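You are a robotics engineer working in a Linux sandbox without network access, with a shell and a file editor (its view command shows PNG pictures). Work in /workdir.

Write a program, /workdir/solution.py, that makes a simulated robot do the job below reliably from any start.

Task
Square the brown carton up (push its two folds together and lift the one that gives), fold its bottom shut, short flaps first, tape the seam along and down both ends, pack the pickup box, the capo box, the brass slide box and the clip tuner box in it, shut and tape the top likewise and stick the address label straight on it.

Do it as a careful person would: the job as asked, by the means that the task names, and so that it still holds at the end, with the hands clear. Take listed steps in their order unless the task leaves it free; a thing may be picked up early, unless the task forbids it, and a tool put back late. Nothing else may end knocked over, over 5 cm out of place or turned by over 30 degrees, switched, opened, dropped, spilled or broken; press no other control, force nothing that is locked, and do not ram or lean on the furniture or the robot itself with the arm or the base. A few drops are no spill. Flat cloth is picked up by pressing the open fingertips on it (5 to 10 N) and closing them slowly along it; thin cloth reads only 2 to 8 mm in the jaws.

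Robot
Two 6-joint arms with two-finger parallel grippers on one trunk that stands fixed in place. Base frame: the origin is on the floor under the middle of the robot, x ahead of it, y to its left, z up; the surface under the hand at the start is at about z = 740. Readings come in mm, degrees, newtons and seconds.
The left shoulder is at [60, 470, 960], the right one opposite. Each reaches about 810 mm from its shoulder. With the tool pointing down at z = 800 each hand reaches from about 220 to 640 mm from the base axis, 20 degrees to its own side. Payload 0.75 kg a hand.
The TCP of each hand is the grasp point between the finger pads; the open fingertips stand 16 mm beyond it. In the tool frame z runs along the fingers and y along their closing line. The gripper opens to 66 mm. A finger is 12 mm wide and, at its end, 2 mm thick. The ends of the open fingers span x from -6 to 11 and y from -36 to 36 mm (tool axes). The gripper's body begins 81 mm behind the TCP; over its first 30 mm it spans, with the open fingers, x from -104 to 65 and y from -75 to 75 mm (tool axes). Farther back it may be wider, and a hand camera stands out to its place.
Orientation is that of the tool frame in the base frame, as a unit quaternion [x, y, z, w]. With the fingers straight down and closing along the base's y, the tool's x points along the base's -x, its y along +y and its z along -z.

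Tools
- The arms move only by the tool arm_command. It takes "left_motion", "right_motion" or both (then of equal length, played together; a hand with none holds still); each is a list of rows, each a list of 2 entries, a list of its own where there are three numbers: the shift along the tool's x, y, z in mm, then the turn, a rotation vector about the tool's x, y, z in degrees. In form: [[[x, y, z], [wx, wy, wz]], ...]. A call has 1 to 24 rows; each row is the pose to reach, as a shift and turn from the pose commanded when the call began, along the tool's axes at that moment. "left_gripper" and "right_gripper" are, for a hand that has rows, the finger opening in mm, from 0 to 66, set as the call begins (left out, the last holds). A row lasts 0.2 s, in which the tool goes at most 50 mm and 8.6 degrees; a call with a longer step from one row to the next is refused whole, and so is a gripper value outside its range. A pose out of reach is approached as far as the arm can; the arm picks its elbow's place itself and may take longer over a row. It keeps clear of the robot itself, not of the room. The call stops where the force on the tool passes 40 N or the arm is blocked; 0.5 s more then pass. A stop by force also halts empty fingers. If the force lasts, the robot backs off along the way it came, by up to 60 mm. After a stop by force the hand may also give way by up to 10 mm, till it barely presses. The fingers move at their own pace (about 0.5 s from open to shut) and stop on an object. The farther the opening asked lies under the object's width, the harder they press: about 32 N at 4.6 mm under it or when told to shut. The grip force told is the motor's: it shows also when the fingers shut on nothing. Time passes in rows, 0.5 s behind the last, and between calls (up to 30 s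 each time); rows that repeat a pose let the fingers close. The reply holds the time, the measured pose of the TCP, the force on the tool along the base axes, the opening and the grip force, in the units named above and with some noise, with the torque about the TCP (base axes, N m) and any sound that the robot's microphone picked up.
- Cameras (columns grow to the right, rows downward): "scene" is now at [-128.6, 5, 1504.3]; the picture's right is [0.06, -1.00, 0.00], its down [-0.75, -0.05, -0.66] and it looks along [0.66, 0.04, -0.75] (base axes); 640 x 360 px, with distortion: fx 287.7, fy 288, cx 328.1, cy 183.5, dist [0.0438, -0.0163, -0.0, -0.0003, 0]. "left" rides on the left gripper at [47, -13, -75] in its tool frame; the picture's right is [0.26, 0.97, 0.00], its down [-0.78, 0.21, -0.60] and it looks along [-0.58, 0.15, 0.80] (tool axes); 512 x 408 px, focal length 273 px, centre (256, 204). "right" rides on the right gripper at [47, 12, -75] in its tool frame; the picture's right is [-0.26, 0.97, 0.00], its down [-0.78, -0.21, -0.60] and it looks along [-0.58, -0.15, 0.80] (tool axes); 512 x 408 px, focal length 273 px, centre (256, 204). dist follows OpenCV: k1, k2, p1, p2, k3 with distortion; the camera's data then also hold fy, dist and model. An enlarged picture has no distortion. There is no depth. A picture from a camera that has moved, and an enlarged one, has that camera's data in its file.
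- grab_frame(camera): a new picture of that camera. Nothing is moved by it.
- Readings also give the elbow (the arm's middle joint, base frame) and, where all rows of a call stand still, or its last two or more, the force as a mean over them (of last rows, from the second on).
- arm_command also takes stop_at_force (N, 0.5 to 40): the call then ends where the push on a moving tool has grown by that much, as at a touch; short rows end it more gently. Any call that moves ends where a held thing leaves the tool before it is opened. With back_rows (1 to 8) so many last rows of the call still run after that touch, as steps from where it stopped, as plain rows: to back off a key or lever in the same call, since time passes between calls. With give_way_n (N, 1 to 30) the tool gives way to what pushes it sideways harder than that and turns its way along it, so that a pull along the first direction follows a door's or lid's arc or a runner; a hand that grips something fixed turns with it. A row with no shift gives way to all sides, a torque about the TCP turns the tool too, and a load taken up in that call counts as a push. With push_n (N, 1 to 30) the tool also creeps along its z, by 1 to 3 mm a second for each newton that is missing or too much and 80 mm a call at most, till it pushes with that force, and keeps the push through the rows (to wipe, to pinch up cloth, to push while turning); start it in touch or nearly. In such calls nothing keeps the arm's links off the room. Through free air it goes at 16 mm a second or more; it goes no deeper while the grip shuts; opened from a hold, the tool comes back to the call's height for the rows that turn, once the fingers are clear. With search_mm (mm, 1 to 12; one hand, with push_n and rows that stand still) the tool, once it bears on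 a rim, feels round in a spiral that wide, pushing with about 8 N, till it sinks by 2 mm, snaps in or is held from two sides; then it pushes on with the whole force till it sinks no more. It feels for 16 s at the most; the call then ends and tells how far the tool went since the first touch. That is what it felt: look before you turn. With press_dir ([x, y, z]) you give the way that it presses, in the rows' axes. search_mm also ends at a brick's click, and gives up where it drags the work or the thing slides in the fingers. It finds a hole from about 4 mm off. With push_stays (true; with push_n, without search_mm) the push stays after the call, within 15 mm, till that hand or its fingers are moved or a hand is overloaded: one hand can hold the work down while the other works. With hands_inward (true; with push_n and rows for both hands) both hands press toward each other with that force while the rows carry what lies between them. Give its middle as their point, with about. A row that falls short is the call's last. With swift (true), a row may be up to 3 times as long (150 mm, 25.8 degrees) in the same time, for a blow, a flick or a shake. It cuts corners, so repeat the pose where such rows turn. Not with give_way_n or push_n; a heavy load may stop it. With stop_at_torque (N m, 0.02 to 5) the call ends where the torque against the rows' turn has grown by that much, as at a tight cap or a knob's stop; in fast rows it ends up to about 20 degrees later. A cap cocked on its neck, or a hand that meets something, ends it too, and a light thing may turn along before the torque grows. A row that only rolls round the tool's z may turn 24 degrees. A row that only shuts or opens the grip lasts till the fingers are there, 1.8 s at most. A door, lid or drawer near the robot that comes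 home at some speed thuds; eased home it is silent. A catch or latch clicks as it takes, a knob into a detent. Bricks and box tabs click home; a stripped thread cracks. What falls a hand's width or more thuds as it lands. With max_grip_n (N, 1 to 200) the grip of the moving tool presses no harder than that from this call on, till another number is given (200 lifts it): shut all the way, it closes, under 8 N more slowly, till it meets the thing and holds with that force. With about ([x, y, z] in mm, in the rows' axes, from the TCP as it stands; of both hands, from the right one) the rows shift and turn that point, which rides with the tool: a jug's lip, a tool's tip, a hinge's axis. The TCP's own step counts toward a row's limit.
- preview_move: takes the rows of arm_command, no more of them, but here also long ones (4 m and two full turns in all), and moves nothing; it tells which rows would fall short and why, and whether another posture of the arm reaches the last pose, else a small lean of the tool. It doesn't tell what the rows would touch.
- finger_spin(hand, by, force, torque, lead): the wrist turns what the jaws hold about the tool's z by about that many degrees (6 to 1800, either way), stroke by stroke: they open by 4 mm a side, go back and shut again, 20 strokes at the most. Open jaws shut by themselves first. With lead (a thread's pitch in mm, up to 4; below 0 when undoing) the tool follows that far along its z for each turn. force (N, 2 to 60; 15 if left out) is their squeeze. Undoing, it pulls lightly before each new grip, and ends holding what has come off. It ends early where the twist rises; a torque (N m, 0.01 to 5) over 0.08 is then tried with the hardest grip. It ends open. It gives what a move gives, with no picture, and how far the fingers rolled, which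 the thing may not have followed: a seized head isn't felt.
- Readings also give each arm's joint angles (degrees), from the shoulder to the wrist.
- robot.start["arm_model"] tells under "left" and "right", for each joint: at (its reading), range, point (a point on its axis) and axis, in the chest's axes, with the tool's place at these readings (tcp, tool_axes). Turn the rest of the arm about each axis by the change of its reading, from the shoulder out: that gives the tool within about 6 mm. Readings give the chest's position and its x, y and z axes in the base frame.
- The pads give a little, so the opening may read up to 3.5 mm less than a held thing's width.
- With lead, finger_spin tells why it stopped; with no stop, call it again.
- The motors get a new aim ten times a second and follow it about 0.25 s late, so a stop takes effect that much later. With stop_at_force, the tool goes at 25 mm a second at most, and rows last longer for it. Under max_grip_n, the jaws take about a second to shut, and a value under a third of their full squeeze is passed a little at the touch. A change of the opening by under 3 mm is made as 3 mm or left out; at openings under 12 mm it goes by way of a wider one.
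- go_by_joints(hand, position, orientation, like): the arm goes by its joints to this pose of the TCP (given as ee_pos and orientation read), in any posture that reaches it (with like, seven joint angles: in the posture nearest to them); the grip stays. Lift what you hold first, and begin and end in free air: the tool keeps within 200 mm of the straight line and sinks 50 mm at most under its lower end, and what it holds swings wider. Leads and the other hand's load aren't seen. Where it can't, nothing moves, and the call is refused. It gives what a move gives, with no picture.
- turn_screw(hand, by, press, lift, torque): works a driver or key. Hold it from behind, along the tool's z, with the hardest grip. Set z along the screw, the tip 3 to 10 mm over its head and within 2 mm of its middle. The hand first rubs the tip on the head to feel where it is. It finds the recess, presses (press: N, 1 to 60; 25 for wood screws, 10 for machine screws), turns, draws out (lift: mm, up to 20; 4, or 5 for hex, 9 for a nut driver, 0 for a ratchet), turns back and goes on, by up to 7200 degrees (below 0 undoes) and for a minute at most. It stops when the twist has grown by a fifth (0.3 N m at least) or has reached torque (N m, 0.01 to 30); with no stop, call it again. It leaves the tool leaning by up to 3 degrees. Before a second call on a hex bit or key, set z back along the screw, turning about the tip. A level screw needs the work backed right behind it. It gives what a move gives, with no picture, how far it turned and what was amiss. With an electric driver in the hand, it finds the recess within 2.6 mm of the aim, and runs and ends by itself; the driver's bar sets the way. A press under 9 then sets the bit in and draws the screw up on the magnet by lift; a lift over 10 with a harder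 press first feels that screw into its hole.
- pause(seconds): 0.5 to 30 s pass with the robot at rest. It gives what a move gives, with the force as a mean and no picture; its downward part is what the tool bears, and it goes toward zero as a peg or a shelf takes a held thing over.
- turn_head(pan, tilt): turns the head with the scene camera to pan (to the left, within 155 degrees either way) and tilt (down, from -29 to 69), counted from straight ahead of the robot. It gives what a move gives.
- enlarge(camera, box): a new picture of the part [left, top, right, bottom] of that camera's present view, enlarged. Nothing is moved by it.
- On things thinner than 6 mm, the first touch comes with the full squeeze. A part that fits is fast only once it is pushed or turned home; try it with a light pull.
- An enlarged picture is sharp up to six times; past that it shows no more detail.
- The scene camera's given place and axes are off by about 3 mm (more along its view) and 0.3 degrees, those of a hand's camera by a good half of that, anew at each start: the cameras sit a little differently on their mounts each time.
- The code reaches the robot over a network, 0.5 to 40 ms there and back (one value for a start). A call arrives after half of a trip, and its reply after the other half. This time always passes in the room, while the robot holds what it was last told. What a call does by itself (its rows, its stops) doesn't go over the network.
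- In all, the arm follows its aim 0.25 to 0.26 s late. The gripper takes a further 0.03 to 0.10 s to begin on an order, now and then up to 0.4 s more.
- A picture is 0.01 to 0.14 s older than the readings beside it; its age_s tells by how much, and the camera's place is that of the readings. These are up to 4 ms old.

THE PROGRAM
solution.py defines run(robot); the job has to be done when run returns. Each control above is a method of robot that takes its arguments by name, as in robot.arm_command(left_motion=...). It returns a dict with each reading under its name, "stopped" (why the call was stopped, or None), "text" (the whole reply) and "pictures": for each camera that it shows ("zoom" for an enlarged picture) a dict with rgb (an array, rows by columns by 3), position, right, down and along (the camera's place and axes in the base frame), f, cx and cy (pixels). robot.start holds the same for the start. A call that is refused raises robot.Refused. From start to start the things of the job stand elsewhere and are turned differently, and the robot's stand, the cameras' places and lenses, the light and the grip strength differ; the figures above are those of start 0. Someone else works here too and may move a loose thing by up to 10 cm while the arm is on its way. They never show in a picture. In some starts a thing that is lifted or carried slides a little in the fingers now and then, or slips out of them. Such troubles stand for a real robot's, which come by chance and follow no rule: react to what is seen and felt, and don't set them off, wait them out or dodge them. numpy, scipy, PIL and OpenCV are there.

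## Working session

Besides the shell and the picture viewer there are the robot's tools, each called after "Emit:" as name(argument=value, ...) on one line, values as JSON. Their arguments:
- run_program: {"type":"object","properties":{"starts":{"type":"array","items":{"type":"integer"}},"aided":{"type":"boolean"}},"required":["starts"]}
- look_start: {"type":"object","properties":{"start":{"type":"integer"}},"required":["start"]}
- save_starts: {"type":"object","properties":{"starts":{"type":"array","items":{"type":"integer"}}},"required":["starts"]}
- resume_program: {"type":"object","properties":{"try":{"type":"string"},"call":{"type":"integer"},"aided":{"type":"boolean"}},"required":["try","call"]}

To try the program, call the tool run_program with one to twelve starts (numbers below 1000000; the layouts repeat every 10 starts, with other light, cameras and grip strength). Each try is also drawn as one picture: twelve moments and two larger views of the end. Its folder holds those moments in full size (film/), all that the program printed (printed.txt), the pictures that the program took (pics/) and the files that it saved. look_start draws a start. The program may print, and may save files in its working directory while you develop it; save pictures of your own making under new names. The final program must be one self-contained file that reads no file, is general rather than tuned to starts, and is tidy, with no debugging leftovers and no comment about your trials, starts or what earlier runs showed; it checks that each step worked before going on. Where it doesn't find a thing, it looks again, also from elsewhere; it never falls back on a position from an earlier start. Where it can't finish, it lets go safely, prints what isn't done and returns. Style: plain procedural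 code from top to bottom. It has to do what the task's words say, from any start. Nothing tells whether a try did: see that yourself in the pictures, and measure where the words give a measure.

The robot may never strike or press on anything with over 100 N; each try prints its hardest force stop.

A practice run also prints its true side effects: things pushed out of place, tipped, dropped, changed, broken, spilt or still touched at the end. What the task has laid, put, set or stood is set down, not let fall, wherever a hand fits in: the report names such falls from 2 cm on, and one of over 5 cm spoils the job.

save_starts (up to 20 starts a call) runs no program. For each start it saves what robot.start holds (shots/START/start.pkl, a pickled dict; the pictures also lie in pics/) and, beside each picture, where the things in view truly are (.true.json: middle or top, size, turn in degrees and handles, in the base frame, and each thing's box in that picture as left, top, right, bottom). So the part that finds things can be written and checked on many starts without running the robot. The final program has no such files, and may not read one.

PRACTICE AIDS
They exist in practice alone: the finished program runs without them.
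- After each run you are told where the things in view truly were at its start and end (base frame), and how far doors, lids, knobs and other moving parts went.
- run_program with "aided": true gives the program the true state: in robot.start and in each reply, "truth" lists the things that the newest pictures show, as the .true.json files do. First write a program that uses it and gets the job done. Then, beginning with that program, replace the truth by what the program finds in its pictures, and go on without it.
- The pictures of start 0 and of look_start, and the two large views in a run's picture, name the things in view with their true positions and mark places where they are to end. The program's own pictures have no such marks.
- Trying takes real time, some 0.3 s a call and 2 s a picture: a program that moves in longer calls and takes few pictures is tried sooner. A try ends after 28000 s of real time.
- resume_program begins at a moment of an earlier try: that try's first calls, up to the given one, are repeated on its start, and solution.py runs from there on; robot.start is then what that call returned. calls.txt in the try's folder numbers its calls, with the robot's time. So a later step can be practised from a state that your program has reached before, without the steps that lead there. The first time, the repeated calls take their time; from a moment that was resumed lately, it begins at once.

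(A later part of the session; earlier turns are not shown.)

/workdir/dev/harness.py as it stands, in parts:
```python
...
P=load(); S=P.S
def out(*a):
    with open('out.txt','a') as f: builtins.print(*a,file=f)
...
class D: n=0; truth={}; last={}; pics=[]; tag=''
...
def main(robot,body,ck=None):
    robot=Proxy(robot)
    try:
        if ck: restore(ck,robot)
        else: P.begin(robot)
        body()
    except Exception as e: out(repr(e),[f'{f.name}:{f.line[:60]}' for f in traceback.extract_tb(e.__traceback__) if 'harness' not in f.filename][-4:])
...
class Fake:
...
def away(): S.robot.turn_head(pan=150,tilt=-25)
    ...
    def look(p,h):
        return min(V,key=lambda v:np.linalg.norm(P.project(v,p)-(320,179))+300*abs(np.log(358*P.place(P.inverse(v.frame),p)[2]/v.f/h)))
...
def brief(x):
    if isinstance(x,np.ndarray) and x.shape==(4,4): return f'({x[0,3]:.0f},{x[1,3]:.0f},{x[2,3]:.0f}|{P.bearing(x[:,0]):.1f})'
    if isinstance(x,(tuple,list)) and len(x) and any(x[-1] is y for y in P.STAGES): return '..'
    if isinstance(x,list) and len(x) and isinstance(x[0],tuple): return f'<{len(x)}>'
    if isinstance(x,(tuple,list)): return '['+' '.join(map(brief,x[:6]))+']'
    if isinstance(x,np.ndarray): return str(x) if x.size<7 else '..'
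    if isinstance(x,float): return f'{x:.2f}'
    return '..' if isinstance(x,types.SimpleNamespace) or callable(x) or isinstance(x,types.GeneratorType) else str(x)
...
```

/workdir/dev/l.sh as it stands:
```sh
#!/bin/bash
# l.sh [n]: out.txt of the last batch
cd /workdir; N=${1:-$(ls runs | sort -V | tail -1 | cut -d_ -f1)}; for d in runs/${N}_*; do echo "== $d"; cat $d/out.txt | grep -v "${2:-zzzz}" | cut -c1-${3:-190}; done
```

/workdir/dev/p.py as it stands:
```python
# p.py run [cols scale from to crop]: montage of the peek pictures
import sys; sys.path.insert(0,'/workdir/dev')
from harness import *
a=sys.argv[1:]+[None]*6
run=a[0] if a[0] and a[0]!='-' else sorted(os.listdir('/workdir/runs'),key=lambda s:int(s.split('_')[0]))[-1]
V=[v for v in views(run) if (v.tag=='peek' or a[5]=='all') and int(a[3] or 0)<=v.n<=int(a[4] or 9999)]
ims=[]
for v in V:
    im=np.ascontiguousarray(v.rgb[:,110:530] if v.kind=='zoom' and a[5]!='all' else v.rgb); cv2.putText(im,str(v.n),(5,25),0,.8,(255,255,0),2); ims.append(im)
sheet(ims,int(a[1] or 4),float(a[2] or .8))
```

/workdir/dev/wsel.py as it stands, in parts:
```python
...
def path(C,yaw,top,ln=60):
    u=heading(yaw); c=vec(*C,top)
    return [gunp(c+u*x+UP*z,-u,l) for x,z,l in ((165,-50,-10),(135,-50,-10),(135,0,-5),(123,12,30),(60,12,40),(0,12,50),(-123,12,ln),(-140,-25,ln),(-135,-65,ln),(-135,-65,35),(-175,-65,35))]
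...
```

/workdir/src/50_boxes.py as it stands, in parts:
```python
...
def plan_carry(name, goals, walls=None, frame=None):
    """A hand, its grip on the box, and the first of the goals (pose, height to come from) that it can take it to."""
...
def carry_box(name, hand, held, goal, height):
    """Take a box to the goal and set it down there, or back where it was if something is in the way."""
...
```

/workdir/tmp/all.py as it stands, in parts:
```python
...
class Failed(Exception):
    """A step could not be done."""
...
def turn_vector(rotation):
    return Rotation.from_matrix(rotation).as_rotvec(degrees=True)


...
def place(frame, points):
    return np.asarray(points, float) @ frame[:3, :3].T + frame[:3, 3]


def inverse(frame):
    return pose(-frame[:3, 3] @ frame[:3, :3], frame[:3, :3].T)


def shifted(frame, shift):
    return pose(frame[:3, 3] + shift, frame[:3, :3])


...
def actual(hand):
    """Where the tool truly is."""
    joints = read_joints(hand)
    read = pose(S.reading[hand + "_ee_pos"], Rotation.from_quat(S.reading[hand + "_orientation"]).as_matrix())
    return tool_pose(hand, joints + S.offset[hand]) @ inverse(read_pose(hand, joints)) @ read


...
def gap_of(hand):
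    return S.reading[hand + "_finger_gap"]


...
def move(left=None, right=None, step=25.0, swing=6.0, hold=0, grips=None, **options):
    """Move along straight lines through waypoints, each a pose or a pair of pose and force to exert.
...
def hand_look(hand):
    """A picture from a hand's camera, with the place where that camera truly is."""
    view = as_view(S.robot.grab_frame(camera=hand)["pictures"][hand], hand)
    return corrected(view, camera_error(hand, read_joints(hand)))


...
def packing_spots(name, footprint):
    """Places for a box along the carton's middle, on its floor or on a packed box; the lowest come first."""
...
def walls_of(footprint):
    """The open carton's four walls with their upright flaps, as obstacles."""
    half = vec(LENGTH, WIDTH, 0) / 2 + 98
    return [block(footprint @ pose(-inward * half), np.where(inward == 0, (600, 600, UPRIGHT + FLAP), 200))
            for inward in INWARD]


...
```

```bash
cd /workdir; cat > solution.py <<'EOF'
import sys; sys.path.insert(0,'/workdir/dev')
from harness import *
from prog import *
def body():
    fp=S.blocks['carton'][0]; name='capo'; plan=plan_carry(name,packing_spots(name,fp),walls_of(fp))
    def lb(hand,tool,height):
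        for z in [*range(height - 20, 15, -20), 10]:
            st=move(**{hand: shifted(tool, UP * z)}, step=12); out(D.n,z,place(inverse(fp),actual(hand)[:3,3]),lag(hand)@fp[:3,:3],P.turn_vector(actual(hand)[:3,:3]@aim(hand)[:3,:3].T),gap_of(hand))
            if st or lag(hand)[2]>4 or z==height-20: D.tag='peek'; hand_look(hand); look(fp[:3,3]+UP*170,330); t=D.last; out(brief(fp),t['brown carton']['centre'],{k:v['now'] for k,v in t.items() if 'top flap' in k},t.get('capo box'))
            if st or lag(hand)[2]>4: raise Failed('x')
        raise Failed('ok')
    P.lower_box=lb
    try: carry_box(name,*plan)
    finally: away()
def run(robot): main(robot,body,'103_start119/ck_660_carry_box.pkl')
EOF
```

```text
(no output)
```

Emit:
resume_program(try="103_start119", call=660, aided=true)

```text
start 119: the program ran to its end; ended at 1425 s after 24 calls; force stops 8, the hardest at 49 N; side effects: parcel capo is still touched; picture: runs/104_start119/film.png
truly, at the start (base frame, mm): pickup box middle [424.0, 334.0, 758.0], turned 10.0 degrees; brown carton inside top [382.0, 98.0, 828.0], turned -90.0 degrees; capo box middle [505.0, -227.0, 753.0], turned 5.0 degrees; brass slide box middle [317.0, 352.0, 757.0], turned 159.0 degrees; clip tuner box middle [310.0, -243.0, 755.0], turned -8.0 degrees; address label middle [582.0, 398.0, 815.0], turned -91.0 degrees; brown carton back bottom flap middle [331.0, -72.0, 752.0], turned to 0.0 degrees (shut 90.0, open 0.0); brown carton back wall middle [425.0, -73.0, 752.0], turned to 178.0 degrees (shut 90.0, open 0.0); brown carton left bottom flap middle [337.0, 133.0, 749.0], turned to 0.0 degrees (shut 90.0, open 0.0); brown carton left wall middle [427.0, 132.0, 749.0], turned to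 2.0 degrees (shut 90.0, open 0.0); brown carton front bottom flap middle [333.0, 98.0, 742.0], turned to 0.0 degrees (shut 90.0, open 0.0); brown carton left top flap middle [517.0, 132.0, 749.0], turned to 0.0 degrees (shut 90.0, open 0.0); brown carton back top flap middle [519.0, -74.0, 752.0], turned to 0.0 degrees (shut 90.0, open 0.0); brown carton front top flap middle [520.0, 96.0, 742.0], turned to 0.0 degrees (shut 90.0, open 0.0); label feeder middle [608.0, 398.0, 777.0], turned -91.0 degrees
truly, at the end (base frame, mm): brown carton middle [491.0, -14.0, 792.0], turned -101.0 degrees; pickup box middle [409.0, 39.0, 765.0], turned -100.0 degrees; brown carton inside top [406.0, 2.0, 748.0], turned -101.0 degrees; capo box middle [399.0, -52.0, 784.0], turned 80.0 degrees; brass slide box middle [302.0, 362.0, 757.0], turned 90.0 degrees; clip tuner box middle [320.0, -281.0, 755.0], turned 179.0 degrees; address label middle [582.0, 398.0, 815.0], turned -90.0 degrees; brown carton right bottom flap middle [391.0, -76.0, 745.0], turned to 89.8 degrees (shut 90.0, open 0.0); brown carton front bottom flap middle [449.0, -6.0, 742.0], turned to 90.1 degrees (shut 90.0, open 0.0); brown carton back bottom flap middle [363.0, 9.0, 742.0], turned to 90.0 degrees (shut 90.0, open 0.0); brown carton right wall middle [383.0, -118.0, 792.0], turned to 89.6 degrees (shut 90.0, open 0.0); brown carton back wall middle [320.0, 17.0, 792.0], turned to 90.4 degrees (shut 90.0, open 0.0); brown carton right top flap middle [383.0, -118.0, 882.0], turned to -0.0 degrees (shut 90.0, open 0.0); brown carton front top flap middle [491.0, -14.0, 886.0], turned to 0.6 degrees (shut 90.0, open 0.0); brown carton left bottom flap middle [421.0, 79.0, 745.0], turned to 89.8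 degrees (shut 90.0, open 0.0); brown carton back top flap middle [321.0, 17.0, 886.0], turned to 0.4 degrees (shut 90.0, open 0.0)
truly, parts that move: brown carton back bottom flap turns from 90 (shut) to 0 (open) degrees: 0 at the start, -1.5 to 90.3 on the way, 90 at the end; brown carton back wall turns from 90 (shut) to 0 (open) degrees: 178 at the start, 45 to 178 on the way, 90.4 at the end; brown carton left bottom flap turns from 90 (shut) to 0 (open) degrees: 0 at the start, 0 to 116.5 on the way, 89.8 at the end; brown carton left wall turns from 90 (shut) to 0 (open) degrees: 2 at the start, 2 to 135 on the way, 89.6 at the end; brown carton front bottom flap turns from 90 (shut) to 0 (open) degrees: 0 at the start, 0 to 90.3 on the way, 90.1 at the end; brown carton left top flap turns from 90 (shut) to 0 (open) degrees: 0 at the start, 0 to 0 on the way, 0 at the end; brown carton back top flap turns from 90 (shut) to 0 (open) degrees: 0 at the start, -1.2 to 4.3 on the way, 0.4 at the end; brown carton front top flap turns from 90 (shut) to 0 (open) degrees: 0 at the start, -2.5 to 2.9 on the way, 0.6 at the end
```

```bash
cd /workdir; dev/l.sh "" zzz 400; python3 dev/p.py - 4 .7
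```

```text
== runs/104_start119
671 176 [ 40.4   0.9 204.1] [-0.3  0.9 -0.9] [0.  0.2 0.1] 49.0
(403,2,740|-100.7) [490.0, -15.0, 792.0] {'right top flap': -0.0, 'front top flap': 0.6, 'back top flap': 0.4, 'left top flap': 0.0} {'name': 'capo box', 'centre': [397.0, -55.0, 935.0], 'size': [95.0, 50.0, 26.0], 'yaw': 79.0, 'tilt': 4, 'foot_top_z': [919.0, 952.0]}
674 156 [ 38.8   1.5 186.7] [-1.9  1.5  1.7] [ 0.4 -0.1  0.1] 49.0
675 136 [ 39.2   1.4 165.7] [-1.5  1.4  0.7] [0.3 0.  0.2] 49.0
676 116 [ 39.8   1.3 146.4] [-0.9  1.3  1.4] [0.3 0.1 0.2] 49.0
677 96 [ 40.5   0.8 125.9] [-0.2  0.8  0.9] [0.2 0.  0.1] 49.0
678 76 [ 39.8   1.3 104.4] [-0.9  1.3 -0.6] [0.2 0.1 0. ] 49.0
679 56 [39.4  1.9 85.7] [-1.3  1.9  0.7] [0.2 0.1 0.2] 49.0
680 36 [39.2  2.  66.1] [-1.5  2.   1.1] [0.2 0.  0.1] 49.0
681 16 [37.9  2.9 55.2] [-2.8  2.9 10.2] [ 0.7 -0.3  0.2] 49.2
(403,2,740|-100.7) [491.0, -14.0, 792.0] {'right top flap': -0.0, 'front top flap': 0.6, 'back top flap': 0.4} {'name': 'capo box', 'centre': [399.0, -53.0, 785.0], 'size': [95.0, 50.0, 26.0], 'yaw': 80.0, 'tilt': 10, 'foot_top_z': [764.0, 806.0]}
Failed('x') ['body:try: carry_box(name,*plan)', 'carry_box:if lower_box(hand, frame @ held, above) < 18 or frame is hom', "lb:if st or lag(hand)[2]>4: raise Failed('x')"]
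```

View /workdir/tmp/a.png

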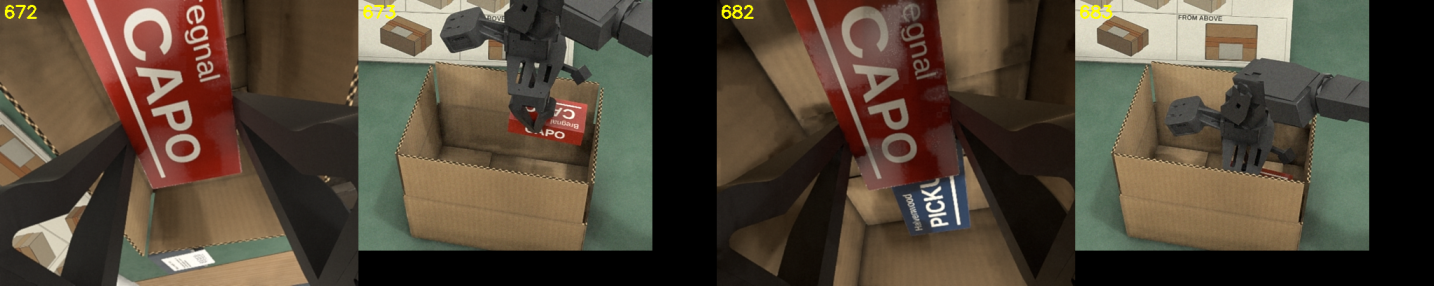

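```bash
cd /workdir; wc -l src/*.py; cat src/10_base.py
```

```text
  434 src/10_base.py
  182 src/20_cam.py
   88 src/30_see.py
  139 src/40_find.py
  145 src/45_carton.py
  142 src/50_boxes.py
  201 src/60_square.py
  137 src/65_flaps.py
  225 src/70_tape.py
  126 src/75_flip.py
  105 src/80_label.py
   72 src/90_run.py
 1996 total
"""Set up the flat carton, pack the four boxes in it, tape it shut and label it.

Lengths are in mm, angles in degrees, forces in N. Poses are 4 x 4 matrices in the base frame.
"""
from itertools import cycle, product
from types import SimpleNamespace

import cv2
import numpy as np
from scipy.optimize import least_squares, minimize
from scipy.spatial.transform import Rotation

HANDS = ("left", "right")
SIDE = {"left": 1, "right": -1}
TABLE = 740.0
X, Y, UP = np.eye(3)
TIP = np.array([0.0, 0.0, 16.0])

# What the program knows about the robot and the room; filled in by run().
S = SimpleNamespace()


class Failed(Exception):
    """A step could not be done."""


def need(condition, what):
    if not condition:
        raise Failed(what)


# ---------------------------------------------------------------- geometry

def vec(*values):
    return np.array(values, float)


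def unit(v):
    return v / np.linalg.norm(v)


def sin(angle):
    return np.sin(np.radians(angle))


def cos(angle):
    return np.cos(np.radians(angle))


def wrap(angle, period=360):
    return (angle + period / 2) % period - period / 2


def heading(angle):
    return vec(cos(angle), sin(angle), 0)


def bearing(v):
    return np.degrees(np.arctan2(v[1], v[0]))


def turn(axis, angle=1.0):
    """Rotation about a unit axis by an angle, or by a rotation vector alone."""
    return cv2.Rodrigues(np.radians(axis * angle))[0]


def turn_vector(rotation):
    return Rotation.from_matrix(rotation).as_rotvec(degrees=True)


def pose(position, rotation=np.eye(3)):
    result = np.eye(4)
    result[:3, :3], result[:3, 3] = rotation, position
    return result


def place(frame, points):
    return np.asarray(points, float) @ frame[:3, :3].T + frame[:3, 3]


def inverse(frame):
    return pose(-frame[:3, 3] @ frame[:3, :3], frame[:3, :3].T)


def shifted(frame, shift):
    return pose(frame[:3, 3] + shift, frame[:3, :3])


def apart(first, last):
    return np.linalg.norm(first[:3, 3] - last[:3, 3])


def turned(first, last):
    return np.linalg.norm(turn_vector(last[:3, :3] @ first[:3, :3].T))


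def between(first, last, share):
    """The pose that is that share of the straight way from one to another."""
    spin = turn_vector(last[:3, :3] @ first[:3, :3].T)
    return pose(first[:3, 3] * (1 - share) + last[:3, 3] * share, turn(spin, share) @ first[:3, :3])


def flat_pose(x, y, yaw, z=TABLE):
    return pose((x, y, z), turn(UP, yaw))


def axes(along, closing):
    """Tool axes from the direction of the fingers and, roughly, their closing line."""
    z = unit(along)
    y = unit(closing - z * (closing @ z))
    return np.column_stack([np.cross(y, z), y, z])


def pointing(yaw, pitch=0.0):
    """Tool axes with the fingers swung up from straight down toward the bearing yaw."""
    return axes(heading(yaw) * sin(pitch) - UP * cos(pitch), heading(yaw + 90))


def tip_at(point, rotation):
    return pose(point - rotation @ TIP, rotation)


# ---------------------------------------------------------------- model of the arms

UPPER_ARM, FOREARM, WRIST, CRANK = 305.9, 300.0, 199.7, 11.22
LIMITS = vec([-175, -104, 2, -175, -105, -175], [175, 70, 178, 175, 126, 175])
STIFFNESS = vec(80, 250, 250, 60, 100, 20)          # N m per radian
FRICTION = vec(0.28, 0.1, 0.21, 0.09, 0.1, 0.36)    # degrees of lag without load
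READ_JOINTS = [0, 1, 3, 4, 5, 6]


def shoulder(hand):
    return vec(60, 470 * SIDE[hand], 960)


def chain(hand, joints):
    """The tool's pose, and each joint's axis and a point on it."""
    s = -SIDE[hand]
    waist = turn(UP, s * joints[0])
    forearm = waist @ turn(Y, joints[1] + joints[2])
    rolled = forearm @ turn(UP, s * joints[3])
    tool = rolled @ turn(Y, joints[4]) @ turn(UP, s * joints[5])
    root = shoulder(hand)
    elbow = root + waist @ turn(Y, joints[1] + CRANK)[:, 2] * UPPER_ARM
    wrist = elbow + forearm[:, 2] * FOREARM
    lines = np.array([s * UP, waist[:, 1], waist[:, 1], s * forearm[:, 2], rolled[:, 1], s * tool[:, 2]])
    return pose(wrist + tool[:, 2] * WRIST, tool), lines, np.array([root, root, elbow, wrist, wrist, wrist])


def read_pose(hand, joints):
    """The tool's pose as the robot reckons it."""
    return chain(hand, joints)[0]


def tool_pose(hand, joints):
    """The tool's true pose at these true joint angles."""
    return S.base[hand] @ read_pose(hand, joints)


def joints_for(hand, goal, near=None):
    """Joint angles for a pose: those nearest to near, else with the wrist bent down. None if too far."""
    s, goal = -SIDE[hand], inverse(S.base[hand]) @ goal
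    wrist = place(goal, -WRIST * UP) - shoulder(hand)
    reach = np.linalg.norm(wrist)
    if not 60 < reach < UPPER_ARM + FOREARM - 3:
        return None
    waist, drop = bearing(wrist), np.degrees(np.arccos(wrist[2] / reach))
    a, b = (np.degrees(np.arccos((m * m + reach * reach - n * n) / (2 * m * reach)))
            for m, n in ((UPPER_ARM, FOREARM), (FOREARM, UPPER_ARM)))
    rest = (turn(UP, waist) @ turn(Y, drop + b)).T @ goal[:3, :3]
    down = vec(s * waist, drop - a - CRANK, a + b + CRANK, s * bearing(rest[:, 2]),
               np.degrees(np.arccos(np.clip(rest[2, 2], -1, 1))), s * bearing((-rest[2, 0], rest[2, 1])))
    if near is None:
        return down
    options = [near + wrap(q - near) for q in (down, down * vec(1, 1, 1, 1, -1, 1) + vec(0, 0, 0, 180, 0, 180))]
    return min(options, key=lambda q: np.abs(q - near).sum())


def joint_margin(hand, joints):
    """How many degrees a posture is from the joint limits and from a straight wrist or elbow."""
    if joints is None:
        return -99.0
    read = joints - S.offset[hand]
    return min((read - LIMITS[0]).min(), (LIMITS[1] - read).min(), abs(read[4]) - 5, read[2] - 20)


def path_joints(hand, poses):
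    """The first posture for a sequence of poses, and the smallest joint margin along it."""
    first = joints = joints_for(hand, poses[0])
    margin = joint_margin(hand, joints)
    for goal in poses[1:]:
        if joints is not None:
            joints = joints_for(hand, goal, joints)
            margin = min(margin, joint_margin(hand, joints))
    return first, margin


def spring_lead(hand, joints, force):
    """How far each joint has to be led to bear its load and the force, and its friction lag."""
    tool, lines, points = chain(hand, joints)

    def torque(point, pull):
        return (lines * np.cross(point - points, pull)).sum(1) / 1000

    own = (torque(points[2], 3.65 * UP) * vec(1, 1, 0, 0, 0, 0) + torque(points[3], 3.74 * UP)
           + torque(place(tool, (-10, 0, 100 - WRIST)), 4.86 * UP))
    weight, middle = S.load[hand]
    extra = torque(place(tool, middle), weight * UP) + torque(place(tool, S.contact[hand]), force)
    return np.degrees((own + extra) / STIFFNESS), FRICTION + 0.275 * np.degrees(np.abs(2 * own + extra) / STIFFNESS)


# ---------------------------------------------------------------- keeping clear

def hand_points(gap):
    """Points on the outline of the fingers and the gripper's body, in the tool frame."""
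    points = [(x, s * (gap / 2 + 2 + 0.4 * back), 16 - back) for s in (1, -1) for back in (0, 12, 25, 45, 66)
              for x in (-2 - 0.38 * back, 9 + 0.3 * back)]
    points += [(x, y, z) for y in (-76, -38, 0, 38, 76) for x, z in ((-20, -74), (20, -74), (-36, -100), (30, -100))]
    points += [(x, y, z) for x, z in ((58, -72), (66, -84), (-62, -113), (-102, -94), (-116, -120), (-75, -140),
                                      (30, -200), (-35, -200)) for y in (-25, 0, 25)]
    return np.array(points, float)


def block(frame, size):
    """An obstacle: a box of that size standing on the frame's origin."""
    return frame, np.asarray(size, float)


def clearance(points, blocks):
    """The smallest distance of the points from the blocks, below zero inside one."""
    least = 999.0
    for frame, size in blocks:
        out = np.abs(place(inverse(frame), points) - UP * size / 2) - size / 2
        least = min(least, (np.linalg.norm(np.maximum(out, 0), axis=1) + np.minimum(out.max(1), 0)).min())
    return least


def arm_points(hand, joints):
    tool, _, points = chain(hand, joints)
    forearm = np.linspace(points[2], points[3], 7) - 35 * UP
    return place(S.base[hand], np.vstack([place(tool, hand_points(S.gap[hand])), place(tool, S.held[hand]), forearm]))


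def other(hand):
    return HANDS[hand == "left"]


def room_for(hand, postures):
    """The smallest clearance of the arm in these postures from the room and from the other arm."""
    points = np.vstack([arm_points(hand, joints) for joints in postures])
    partner = arm_points(other(hand), S.joints[other(hand)])
    return min(clearance(points, S.blocks.values()), np.linalg.norm(points[:, None] - partner, axis=2).min() - 35)


# ---------------------------------------------------------------- moving

def read_joints(hand):
    return np.array(S.reading[hand + "_joint angles"])[READ_JOINTS]


def actual(hand):
    """Where the tool truly is."""
    joints = read_joints(hand)
    read = pose(S.reading[hand + "_ee_pos"], Rotation.from_quat(S.reading[hand + "_orientation"]).as_matrix())
    return tool_pose(hand, joints + S.offset[hand]) @ inverse(read_pose(hand, joints)) @ read


def aim(hand):
    """Where the tool is meant to be."""
    return tool_pose(hand, S.joints[hand])


def lag(hand):
    """How far the tool is from where it is meant to be."""
    return actual(hand)[:3, 3] - aim(hand)[:3, 3]


def gap_of(hand):
    return S.reading[hand + "_finger_gap"]


def adopt_reading(hand):
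    """Carry on from where the arm stands, as the robot does after a stop."""
    S.joints[hand], S.force[hand], S.way[hand] = read_joints(hand) + S.offset[hand], np.zeros(3), np.zeros(6)
    S.sent[hand] = read_pose(hand, read_joints(hand) + spring_lead(hand, S.joints[hand], np.zeros(3))[0])
    S.adrift.add(hand)


def anchor_command(hand):
    """Give the arm an absolute command where it stands, since rows are only relative to the last one."""
    adopt_reading(hand)
    S.reading = S.robot.go_by_joints(hand=hand, position=S.sent[hand][:3, 3].tolist(),
                                     orientation=Rotation.from_matrix(S.sent[hand][:3, :3]).as_quat().tolist(),
                                     like=np.insert(read_joints(hand), 2, 0).tolist())
    S.adrift.discard(hand)


def commands_for(hand, steps):
    """The poses to command so that the soft arm truly follows these (joints, force) steps, and its joints' ways."""
    last, way = S.joints[hand] + spring_lead(hand, S.joints[hand], S.force[hand])[0], S.way[hand]
    commands = []
    for joints, force in steps:
        lead, friction = spring_lead(hand, joints, force)
        way, last = np.clip(way + (joints + lead - last) / 0.15, -1, 1), joints + lead
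        commands.append((read_pose(hand, np.clip(last - S.offset[hand] + way * friction, *LIMITS)), way))
    return commands


def rows_fit(hand, commands):
    poses = [S.sent[hand]] + [command for command, _ in commands]
    return all(apart(a, b) < 49 and turned(a, b) < 8.4 for a, b in zip(poses, poses[1:]))


def halved(hand, steps):
    pairs = zip([(S.joints[hand], S.force[hand])] + steps, steps)
    return [step for a, b in pairs for step in (((a[0] + b[0]) / 2, (a[1] + b[1]) / 2), b)]


def play(steps, grips, options):
    """Send equally long lists of (joints, force) steps. Returns why they were stopped, or None."""
    for _ in range(3):
        commands = {hand: commands_for(hand, steps[hand]) for hand in steps}
        if all(rows_fit(hand, commands[hand]) for hand in steps):
            break
        steps = {hand: halved(hand, steps[hand]) for hand in steps}
    else:
        raise Failed("a move was too abrupt for the arm")
    for start in range(0, len(next(iter(steps.values()))), 24):
        request = dict(options)
        for hand in steps:
            rows = [inverse(S.sent[hand]) @ command for command, _ in commands[hand][start:start + 24]]
            request[hand + "_motion"] = [[row[:3, 3].tolist(), turn_vector(row[:3, :3]).tolist()] for row in rows]
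            if hand in grips:
                request[hand + "_gripper"] = S.gap[hand] = float(grips[hand])
        S.reading = S.robot.arm_command(**request)
        S.heard += S.reading.get("heard") or ""
        stopped = S.reading["stopped"] or next((key for key in S.reading if "out of reach" in key), None)
        for hand in steps:
            S.joints[hand], S.force[hand] = steps[hand][start:start + 24][-1]
            S.sent[hand], S.way[hand] = commands[hand][start:start + 24][-1]
            if stopped or "push_n" in options:
                adopt_reading(hand)
        if stopped:
            return stopped
    return None


def move(left=None, right=None, step=25.0, swing=6.0, hold=0, grips=None, **options):
    """Move along straight lines through waypoints, each a pose or a pair of pose and force to exert.

    step and swing are the most mm and degrees per row. Returns why the move was stopped, or None.
    """
    grips = grips or {}
    ways = {hand: way for hand, way in zip(HANDS, (left, right)) if way is not None or hand in grips}
    for hand, way in ways.items():
        way = [(aim(hand), S.force[hand])] + ([] if way is None else way if isinstance(way, list) else [way])
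        ways[hand] = [point if isinstance(point, tuple) else (point, np.zeros(3)) for point in way]
    steps = {hand: [] for hand in ways}
    for index in range(max(2, *map(len, ways.values())) - 1):
        legs = {hand: (way[min(index, len(way) - 1)], way[min(index + 1, len(way) - 1)]) for hand, way in ways.items()}
        count = max(max(apart(a[0], b[0]) / step, turned(a[0], b[0]) / swing, np.linalg.norm(b[1] - a[1]) / 3, 1)
                    for a, b in legs.values())
        for hand, (a, b) in legs.items():
            for t in np.linspace(0, 1, int(np.ceil(count)) + 1)[1:]:
                joints = joints_for(hand, between(a[0], b[0], t), steps[hand][-1][0] if steps[hand] else S.joints[hand])
                need(joints is not None, f"the {hand} hand cannot reach far enough")
                steps[hand].append((joints, a[1] * (1 - t) + b[1] * t))
    return play({hand: rows + rows[-1:] * hold for hand, rows in steps.items()}, grips, options)


def grip(hand, gap, **options):
    move(grips={hand: gap}, hold=3, **options)


def nudge(hand, *shifts, **options):
    """Shift the tool, without force, through these offsets from where it is meant to be."""
    return move(**{hand: [shifted(aim(hand), shift) for shift in shifts]}, **options)


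def push(hand, direction, force, goal=None, **options):
    """Let the tool feel its way in a direction till it pushes with that force, and keep it up on the way to goal."""
    return move(**{hand: goal or aim(hand)}, push_n=force, press_dir=(direction @ S.sent[hand][:3, :3]).tolist(),
                **options)


def sweep(hand, start, end, pace):
    """Postures on the straight line in joint space, close enough together to be rows."""
    coarse = [tool_pose(hand, joints) for joints in np.linspace(start, end, 9)]
    count = 8 * max(max(apart(a, b) / 36, turned(a, b) / 6.2) for a, b in zip(coarse, coarse[1:]))
    count = int(np.ceil(max(count, np.abs(end - start).max() / 9, 1e-3) / pace))
    return list(np.linspace(start, end, count + 1)[1:])


def raised(hand, joints, height):
    """The posture with the tool that much higher, drawn in toward the shoulder as far as need be."""
    tool = tool_pose(hand, joints)
    inward = unit((shoulder(hand) - place(tool, -WRIST * UP)) * vec(1, 1, 0))
    for pull in range(0, height + 1, 20):
        higher = joints_for(hand, shifted(tool, UP * height + inward * pull), joints)
        if higher is not None and higher[2] > 30:
            return np.r_[higher[:3], higher[3:] if joint_margin(hand, higher) > 2 else joints[3:]]
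    return joints


def travel(hand, goal, gap=None, pace=1.0):
    """Take the arm through free air to a pose or a posture, as high over the things as it has to."""
    end = joints_for(hand, goal) if goal.ndim == 2 else goal
    need(joint_margin(hand, end) > 0, f"the {hand} hand cannot take the pose that it needs")
    if hand in S.adrift:
        anchor_command(hand)
    start = S.joints[hand]
    enough = min(30, room_for(hand, [start]) - 2, room_for(hand, [end]) - 2)
    routes = []
    for first, last in ((0, 0), (0, 70), (70, 0), (70, 70), (0, 180), (180, 0), (70, 180), (180, 70), (180, 180),
                        (300, 300)):
        stops = [start, raised(hand, start, first), raised(hand, end, last), end]
        legs = [sweep(hand, a, b, pace) for a, b in zip(stops, stops[1:])]
        room = room_for(hand, sum(legs, []))
        routes.append((max(enough - room, 0) + max(22 - room_for(hand, legs[1]), 0) / 4, room, sum(legs, [])))
        if routes[-1][0] == 0:
            break
    _, room, route = min(routes, key=lambda entry: entry[0])
    need(room >= min(enough, 5), f"there is no free way for the {hand} hand")
    stopped = play({hand: [(joints, np.zeros(3)) for joints in route]}, {} if gap is None else {hand: gap}, {})
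    if stopped and np.abs(S.joints[hand] - start).max() > 5:
        return travel(hand, end, pace=pace)
    need(not stopped, f"the {hand} arm was stopped on its way: {stopped}")


def park(*hands):
    """Take hands out of the head camera's view of the table."""
    for hand in hands:
        travel(hand, pose((270, 500 * SIDE[hand], 1100), pointing(0)))
```

```bash
cd /workdir; cat src/50_boxes.py src/75_flip.py
```

```text
# ---------------------------------------------------------------- moving the boxes

def corners_of(item):
    frame, size = item
    return place(frame, cuboid(size)[-2:].reshape(-1, 3))


def rim_of(item):
    """Points along a block's upper and lower edges."""
    corners = corners_of(item).reshape(2, 4, 3)
    return np.linspace(corners, np.roll(corners, 1, axis=1), 4, endpoint=False).reshape(-1, 3)


def box_grips(size):
    """Tool poses, in a box's frame, that grip it across its width; the plainest come first."""
    return [flat_pose(0, 0, end, 0) @ tip_at(vec(share * size[0], 0, max(size[2] - 23, 6)), pointing(0, pitch))
            for pitch in (0, 12, 24, 36) for share in (0, 0.14, -0.14, 0.28, -0.28) for end in (0, 180)]


def can_lower(hand, tool, height, gap, blocks, room=2):
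    """Whether the hand, that far open, can come straight down to the pose from that height."""
    points = np.vstack([place(shifted(tool, UP * z), hand_points(gap)) for z in range(0, height + 1, 20)])
    return path_joints(hand, [shifted(tool, UP * height), tool])[1] > 3 and clearance(points, blocks) > room


def plan_carry(name, goals, walls=None, frame=None):
    """A hand, its grip on the box, and the first of the goals (pose, height to come from) that it can take it to."""
    frame, size = S.blocks[name][0] if frame is None else frame, S.blocks[name][1]
    others = [item for key, item in S.blocks.items() if key != name]
    picks = [(hand, held) for held in box_grips(size) for hand in HANDS
             if can_lower(hand, frame @ held, 60, size[1] + 10, others)]
    for goal, height in goals:
        for (hand, held), either in product(picks, (goal, goal @ flat_pose(0, 0, 180, 0))):
            if can_lower(hand, either @ held, height, size[1] + 8, walls or others):
                return hand, held, either, height
    return None


def box_again(view, name, frame, size):
    """The pose of a box in a new picture, or None if it does not show where it was thought to be.

    Glare can take the colour from its top, so its white print counts as well.
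    """
    masks = colours(view)
    coloured = np.any([masks[colour] for colour in COLOURS], axis=0)
    weights = np.select([masks[BOXES[name][0]] | masks["white"], coloured, masks["dark"]], [2, 0, 0.4], 1.2)
    change, share = refit(view, frame, size, weights)
    return frame @ flat_pose(*change, 0) if np.abs(change).max() < 10 and share > 0.7 else None


def pick_box(name, hand, held):
    """Look at the box from above, grip it and lift it. False if it is no longer there or was missed."""
    frame, size = S.blocks[name]
    travel(hand, shifted(frame @ held, UP * 60), gap=66)
    for height in (60, 33):
        move(**{hand: shifted(frame @ held, UP * height)}, step=15)
        seen = box_again(hand_look(hand), name, frame, size)
        frame = box_again(look(frame[:3, 3], 260), name, frame, size) if seen is None else seen
        if frame is None:
            return False
    stopped = move(**{hand: [shifted(frame @ held, UP * 28), frame @ held]}, step=8, grips={hand: min(size[1] + 12, 66)})
    if not stopped and lag(hand)[2] < 5:
        grip(hand, 0)
    if abs(gap_of(hand) - size[1] + 1) > 5:
        grip(hand, 66)
        nudge(hand, UP * 60, step=15)
        return False
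    S.held[hand], S.load[hand] = place(inverse(held), rim_of(block(np.eye(4), size))), (1.0, TIP)
    del S.blocks[name]
    if nudge(hand, UP * 50, step=12) and abs(gap_of(hand) - size[1] + 1) > 5:
        empty_hand(hand)
        return False
    return True


def empty_hand(hand):
    S.held[hand], S.load[hand], S.contact[hand] = np.zeros((0, 3)), (0.0, TIP), TIP


def lower_box(hand, tool, height):
    """Lower the hand till the box in it stands. Returns how high over the pose that was."""
    for z in [*range(height - 40, 15, -40), 10, 4, -1, -5]:
        if move(**{hand: shifted(tool, UP * z)}, step=12) or lag(hand)[2] > 4:
            break
    return actual(hand)[2, 3] - tool[2, 3]


def carry_box(name, hand, held, goal, height):
    """Take a box to the goal and set it down there, or back where it was if something is in the way."""
    home, size = S.blocks[name]
    if not pick_box(name, hand, held):
        return
    for frame, above in ((goal, height), (home, 60)):
        travel(hand, shifted(frame @ held, UP * above), pace=0.7)
        if abs(gap_of(hand) - size[1] + 1) > 5:
            break
        if lower_box(hand, frame @ held, above) < 18 or frame is home:
            grip(hand, min(size[1] + 10, 66))
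            S.blocks[name] = block(frame, size)
            empty_hand(hand)
        move(**{hand: shifted(frame @ held, UP * above)}, step=15)
        if name in S.blocks:
            break
    empty_hand(hand)


def free_spots(name, zone, handy=False):
    """Places on the bare table, away from the zone's points, where a box could wait; the nearest come first."""
    frame, size = S.blocks[name]
    view = look(vec(440, np.sign(frame[1, 3]) * 360, TABLE), 620)
    masks = colours(view)
    bare = cv2.dilate(masks["table"].astype(np.uint8), np.ones((3, 3))) | outline(view, place(frame, cuboid(size + 8)))
    others = [item for key, item in S.blocks.items() if key not in (name, "table")]
    wish = vec(400, 280 * np.sign(frame[1, 3]), TABLE) if handy else frame[:3, 3]
    spots = [vec(x, y * np.sign(frame[1, 3]), TABLE) for x in range(260, 660, 20) for y in range(120, 620, 20)]
    for spot in sorted(spots, key=lambda spot: np.linalg.norm(spot - wish)):
        for yaw in (0, 90, 45, 135):
            goal = flat_pose(*spot[:2], yaw)
            points = rim_of(block(goal, size + (10, 30, 0)))
            pixels = project(view, points[points[:, 2] < TABLE + 1]).astype(int)
            if ((pixels >= 0) & (pixels < bare.shape[::-1])).all() and bare[pixels[:, 1], pixels[:, 0]].all() \
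                    and clearance(points, others) > 8 and clearance(zone, [block(goal, size)]) > 16:
                yield goal, 60


def clear_zone(zone):
    """Set aside the boxes that lie at these points."""
    for _ in range(12):
        in_the_way = [name for name in S.unpacked if clearance(zone, [S.blocks[name]]) < 7]
        if not in_the_way:
            return
        for name in in_the_way:
            plan = plan_carry(name, free_spots(name, zone))
            if plan:
                carry_box(name, *plan)
                break
        else:
            break
        survey()
    raise Failed("no room could be made for the carton")


# ---------------------------------------------------------------- turning the carton over

DIAGONAL = np.degrees(np.arctan2(WIDTH, LENGTH))
CORNER_SPAN, CORNER_HEIGHT = 240.0, 60.0


def at_corners(middle, azimuth, rolled, tilt, squeeze=0.0, out=0.0):
    """Both hands' open fingers astride opposite upright edges of the carton, which is rolled about the line between."""
    across = heading(azimuth)
    spin = turn(across, -rolled)
    side = spin @ heading(azimuth + 90)
    return {hand: (tip_at(middle - s * (across * (CORNER_SPAN / 2 + out) + side * 11),
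                          axes(across * s * cos(tilt) - spin @ UP * sin(tilt), side * s)), across * s * squeeze)
            for hand, s in SIDE.items()}


def between_hands():
    return abs(np.linalg.norm(fingertips("left") - fingertips("right")) - CORNER_SPAN) < 12


def turn_over(top):
    """Squeeze the carton between two edges, roll it over in the air and set it down on its taped bottom."""
    start, azimuth = top[:3, 3] - UP * CORNER_HEIGHT, bearing(top[:, 0]) - DIAGONAL
    high, end = vec(440, -20, 1015), vec(S.work[0, 3] - 5, 0, TABLE + CORNER_HEIGHT - 2)
    lift = [at_corners(start * (1 - t) + high * t + UP * 40 * sin(180 * t), azimuth * (1 - t) - 88 * t, 0, 35 - 20 * t, 10)
            for t in np.linspace(0, 1, 7)]
    over = [at_corners(high, -88, rolled, 15 * cos(rolled), 10) for rolled in range(0, 181, 15)]
    down = [at_corners(high * (1 - t) + end * t, -88 + 26 * t, 180, -15 - 30 * min(1.5 * t, 1), 10)
            for t in np.linspace(0, 1, 7)]
    ready = at_corners(start, azimuth, 0, 35, out=50)
    for hand in HANDS:
        travel(hand, ready[hand][0], 66)
    if apart(see_carton(BOTTOM_UP, [SHUT])[0], top) > 8:
        return
    move_both([at_corners(start, azimuth, 0, 35, out=6), lift[0]], step=6, hold=2)
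    if not between_hands():
        return move_both([ready])
    for stations in (lift, over, down):
        for _ in range(3):
            if not move_both(stations, step=12, swing=5, hold=1):
                break
            stations = stations[np.argmin([np.abs(station["left"][0] - aim("left")).sum() for station in stations]):]
    move_both([at_corners(end + UP * z, -62, 180, -45, out=out) for z, out in ((0, 4), (5, 45), (60, 80))], step=10)
    S.blocks["carton"] = block(flat_pose(*end[:2], -62 - DIAGONAL), (LENGTH + 6, WIDTH + 6, UPRIGHT + FLAP + 3))


def flip_carton():
    for _ in range(4):
        park(*HANDS)
        if stands_upright():
            return
        turn_over(see_carton(BOTTOM_UP, [SHUT])[0])
    raise Failed("the carton could not be turned over")


def stands_upright():
    """Whether the carton stands on its bottom with its flaps up, rather than on its flaps."""
    view = look(vec(S.work[0, 3], -30, TABLE + 100), 500)
    fits = [find_standing(view, rim, flaps) for rim, flaps in ((UPRIGHT, OPEN), (BOTTOM_UP, SHUT))]
    need(any(fits), "the carton is no longer standing where it can be seen")
    return under_tape(view, max(filter(None, fits), key=lambda fit: fit[2])[0] @ pose(UP * BOTTOM_UP)) < 0.3


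# ---------------------------------------------------------------- packing

FLOOR = TABLE + 7


def packing_spots(name, footprint):
    """Places for a box along the carton's middle, on its floor or on a packed box; the lowest come first."""
    size = S.blocks[name][1]
    packed = [S.blocks[key] for key in BOXES if key not in S.unpacked]
    spots = []
    for along in (-54, 54) if size[0] > 80 else (-45, 45, -54, 54, -25, 25, 0):
        frame = footprint @ pose(X * along)
        under = [item for item in packed if abs(place(inverse(frame), item[0][:3, 3])[0]) < (size[0] + item[1][0]) / 2 + 2]
        level, bearer = max([(item[0][2, 3] + item[1][2], item) for item in under], key=lambda entry: entry[0],
                            default=(FLOOR, None))
        goal = shifted(frame, UP * (level - TABLE))
        steady = bearer is None or clearance([goal[:3, 3] - UP * 10], [bearer]) < -8
        if steady and level + size[2] < TABLE + UPRIGHT - 11:
            spots.append((goal, int(TABLE + UPRIGHT + FLAP + 15 - level)))
    return sorted(spots, key=lambda spot: -spot[1])


def walls_of(footprint):
    """The open carton's four walls with their upright flaps, as obstacles."""
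    half = vec(LENGTH, WIDTH, 0) / 2 + 98
    return [block(footprint @ pose(-inward * half), np.where(inward == 0, (600, 600, UPRIGHT + FLAP), 200))
            for inward in INWARD]


def seen_inside(name, hand, footprint):
    """Look down into the carton for a box that has slipped out: roughly where it is in there, or None."""
    for along, aside, pitch in ((-20, 0, -30), (40, -30, -45), (70, 30, -45)):
        tool = footprint @ pose((along * SIDE[hand], aside, 232), pointing(90 + 90 * SIDE[hand], pitch))
        if joint_margin(hand, joints_for(hand, tool)) > 2:
            travel(hand, tool, 66)
            view = hand_look(hand)
            opening = outline(view, place(footprint, cuboid(vec(LENGTH - 20, WIDTH - 20, 0), low=UPRIGHT + FLAP)))
            for points in blobs(view, colours(view)[BOXES[name][0]] & (opening > 0), TABLE + 55, 400)[:1]:
                middle, _, _, yaw = rectangle(points)
                return block(flat_pose(*middle, yaw, FLOOR), BOXES[name][1])
    return None


def pack_boxes():
    for _ in range(14):
        if not S.unpacked:
            break
        survey()
        name, footprint = S.unpacked[0], see_carton(UPRIGHT, [OPEN])[0] @ pose(-UP * UPRIGHT)
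        inside = packing_spots(name, footprint), walls_of(footprint)
        halfway = (spot for spot in free_spots(name, work_zone(), handy=True) if plan_carry(name, *inside, spot[0]))
        plan = plan_carry(name, *inside) or plan_carry(name, halfway)
        need(plan is not None, f"the {name} box is out of reach")
        carry_box(name, *plan)
        lying = S.blocks.get(name) or seen_inside(name, plan[0], footprint)
        if lying and clearance([lying[0][:3, 3]], [S.blocks["carton"]]) < -3:
            S.blocks[name] = lying
            S.unpacked.remove(name)
    need(not S.unpacked, "the boxes could not all be packed")
    for name in BOXES:
        del S.blocks[name]
```

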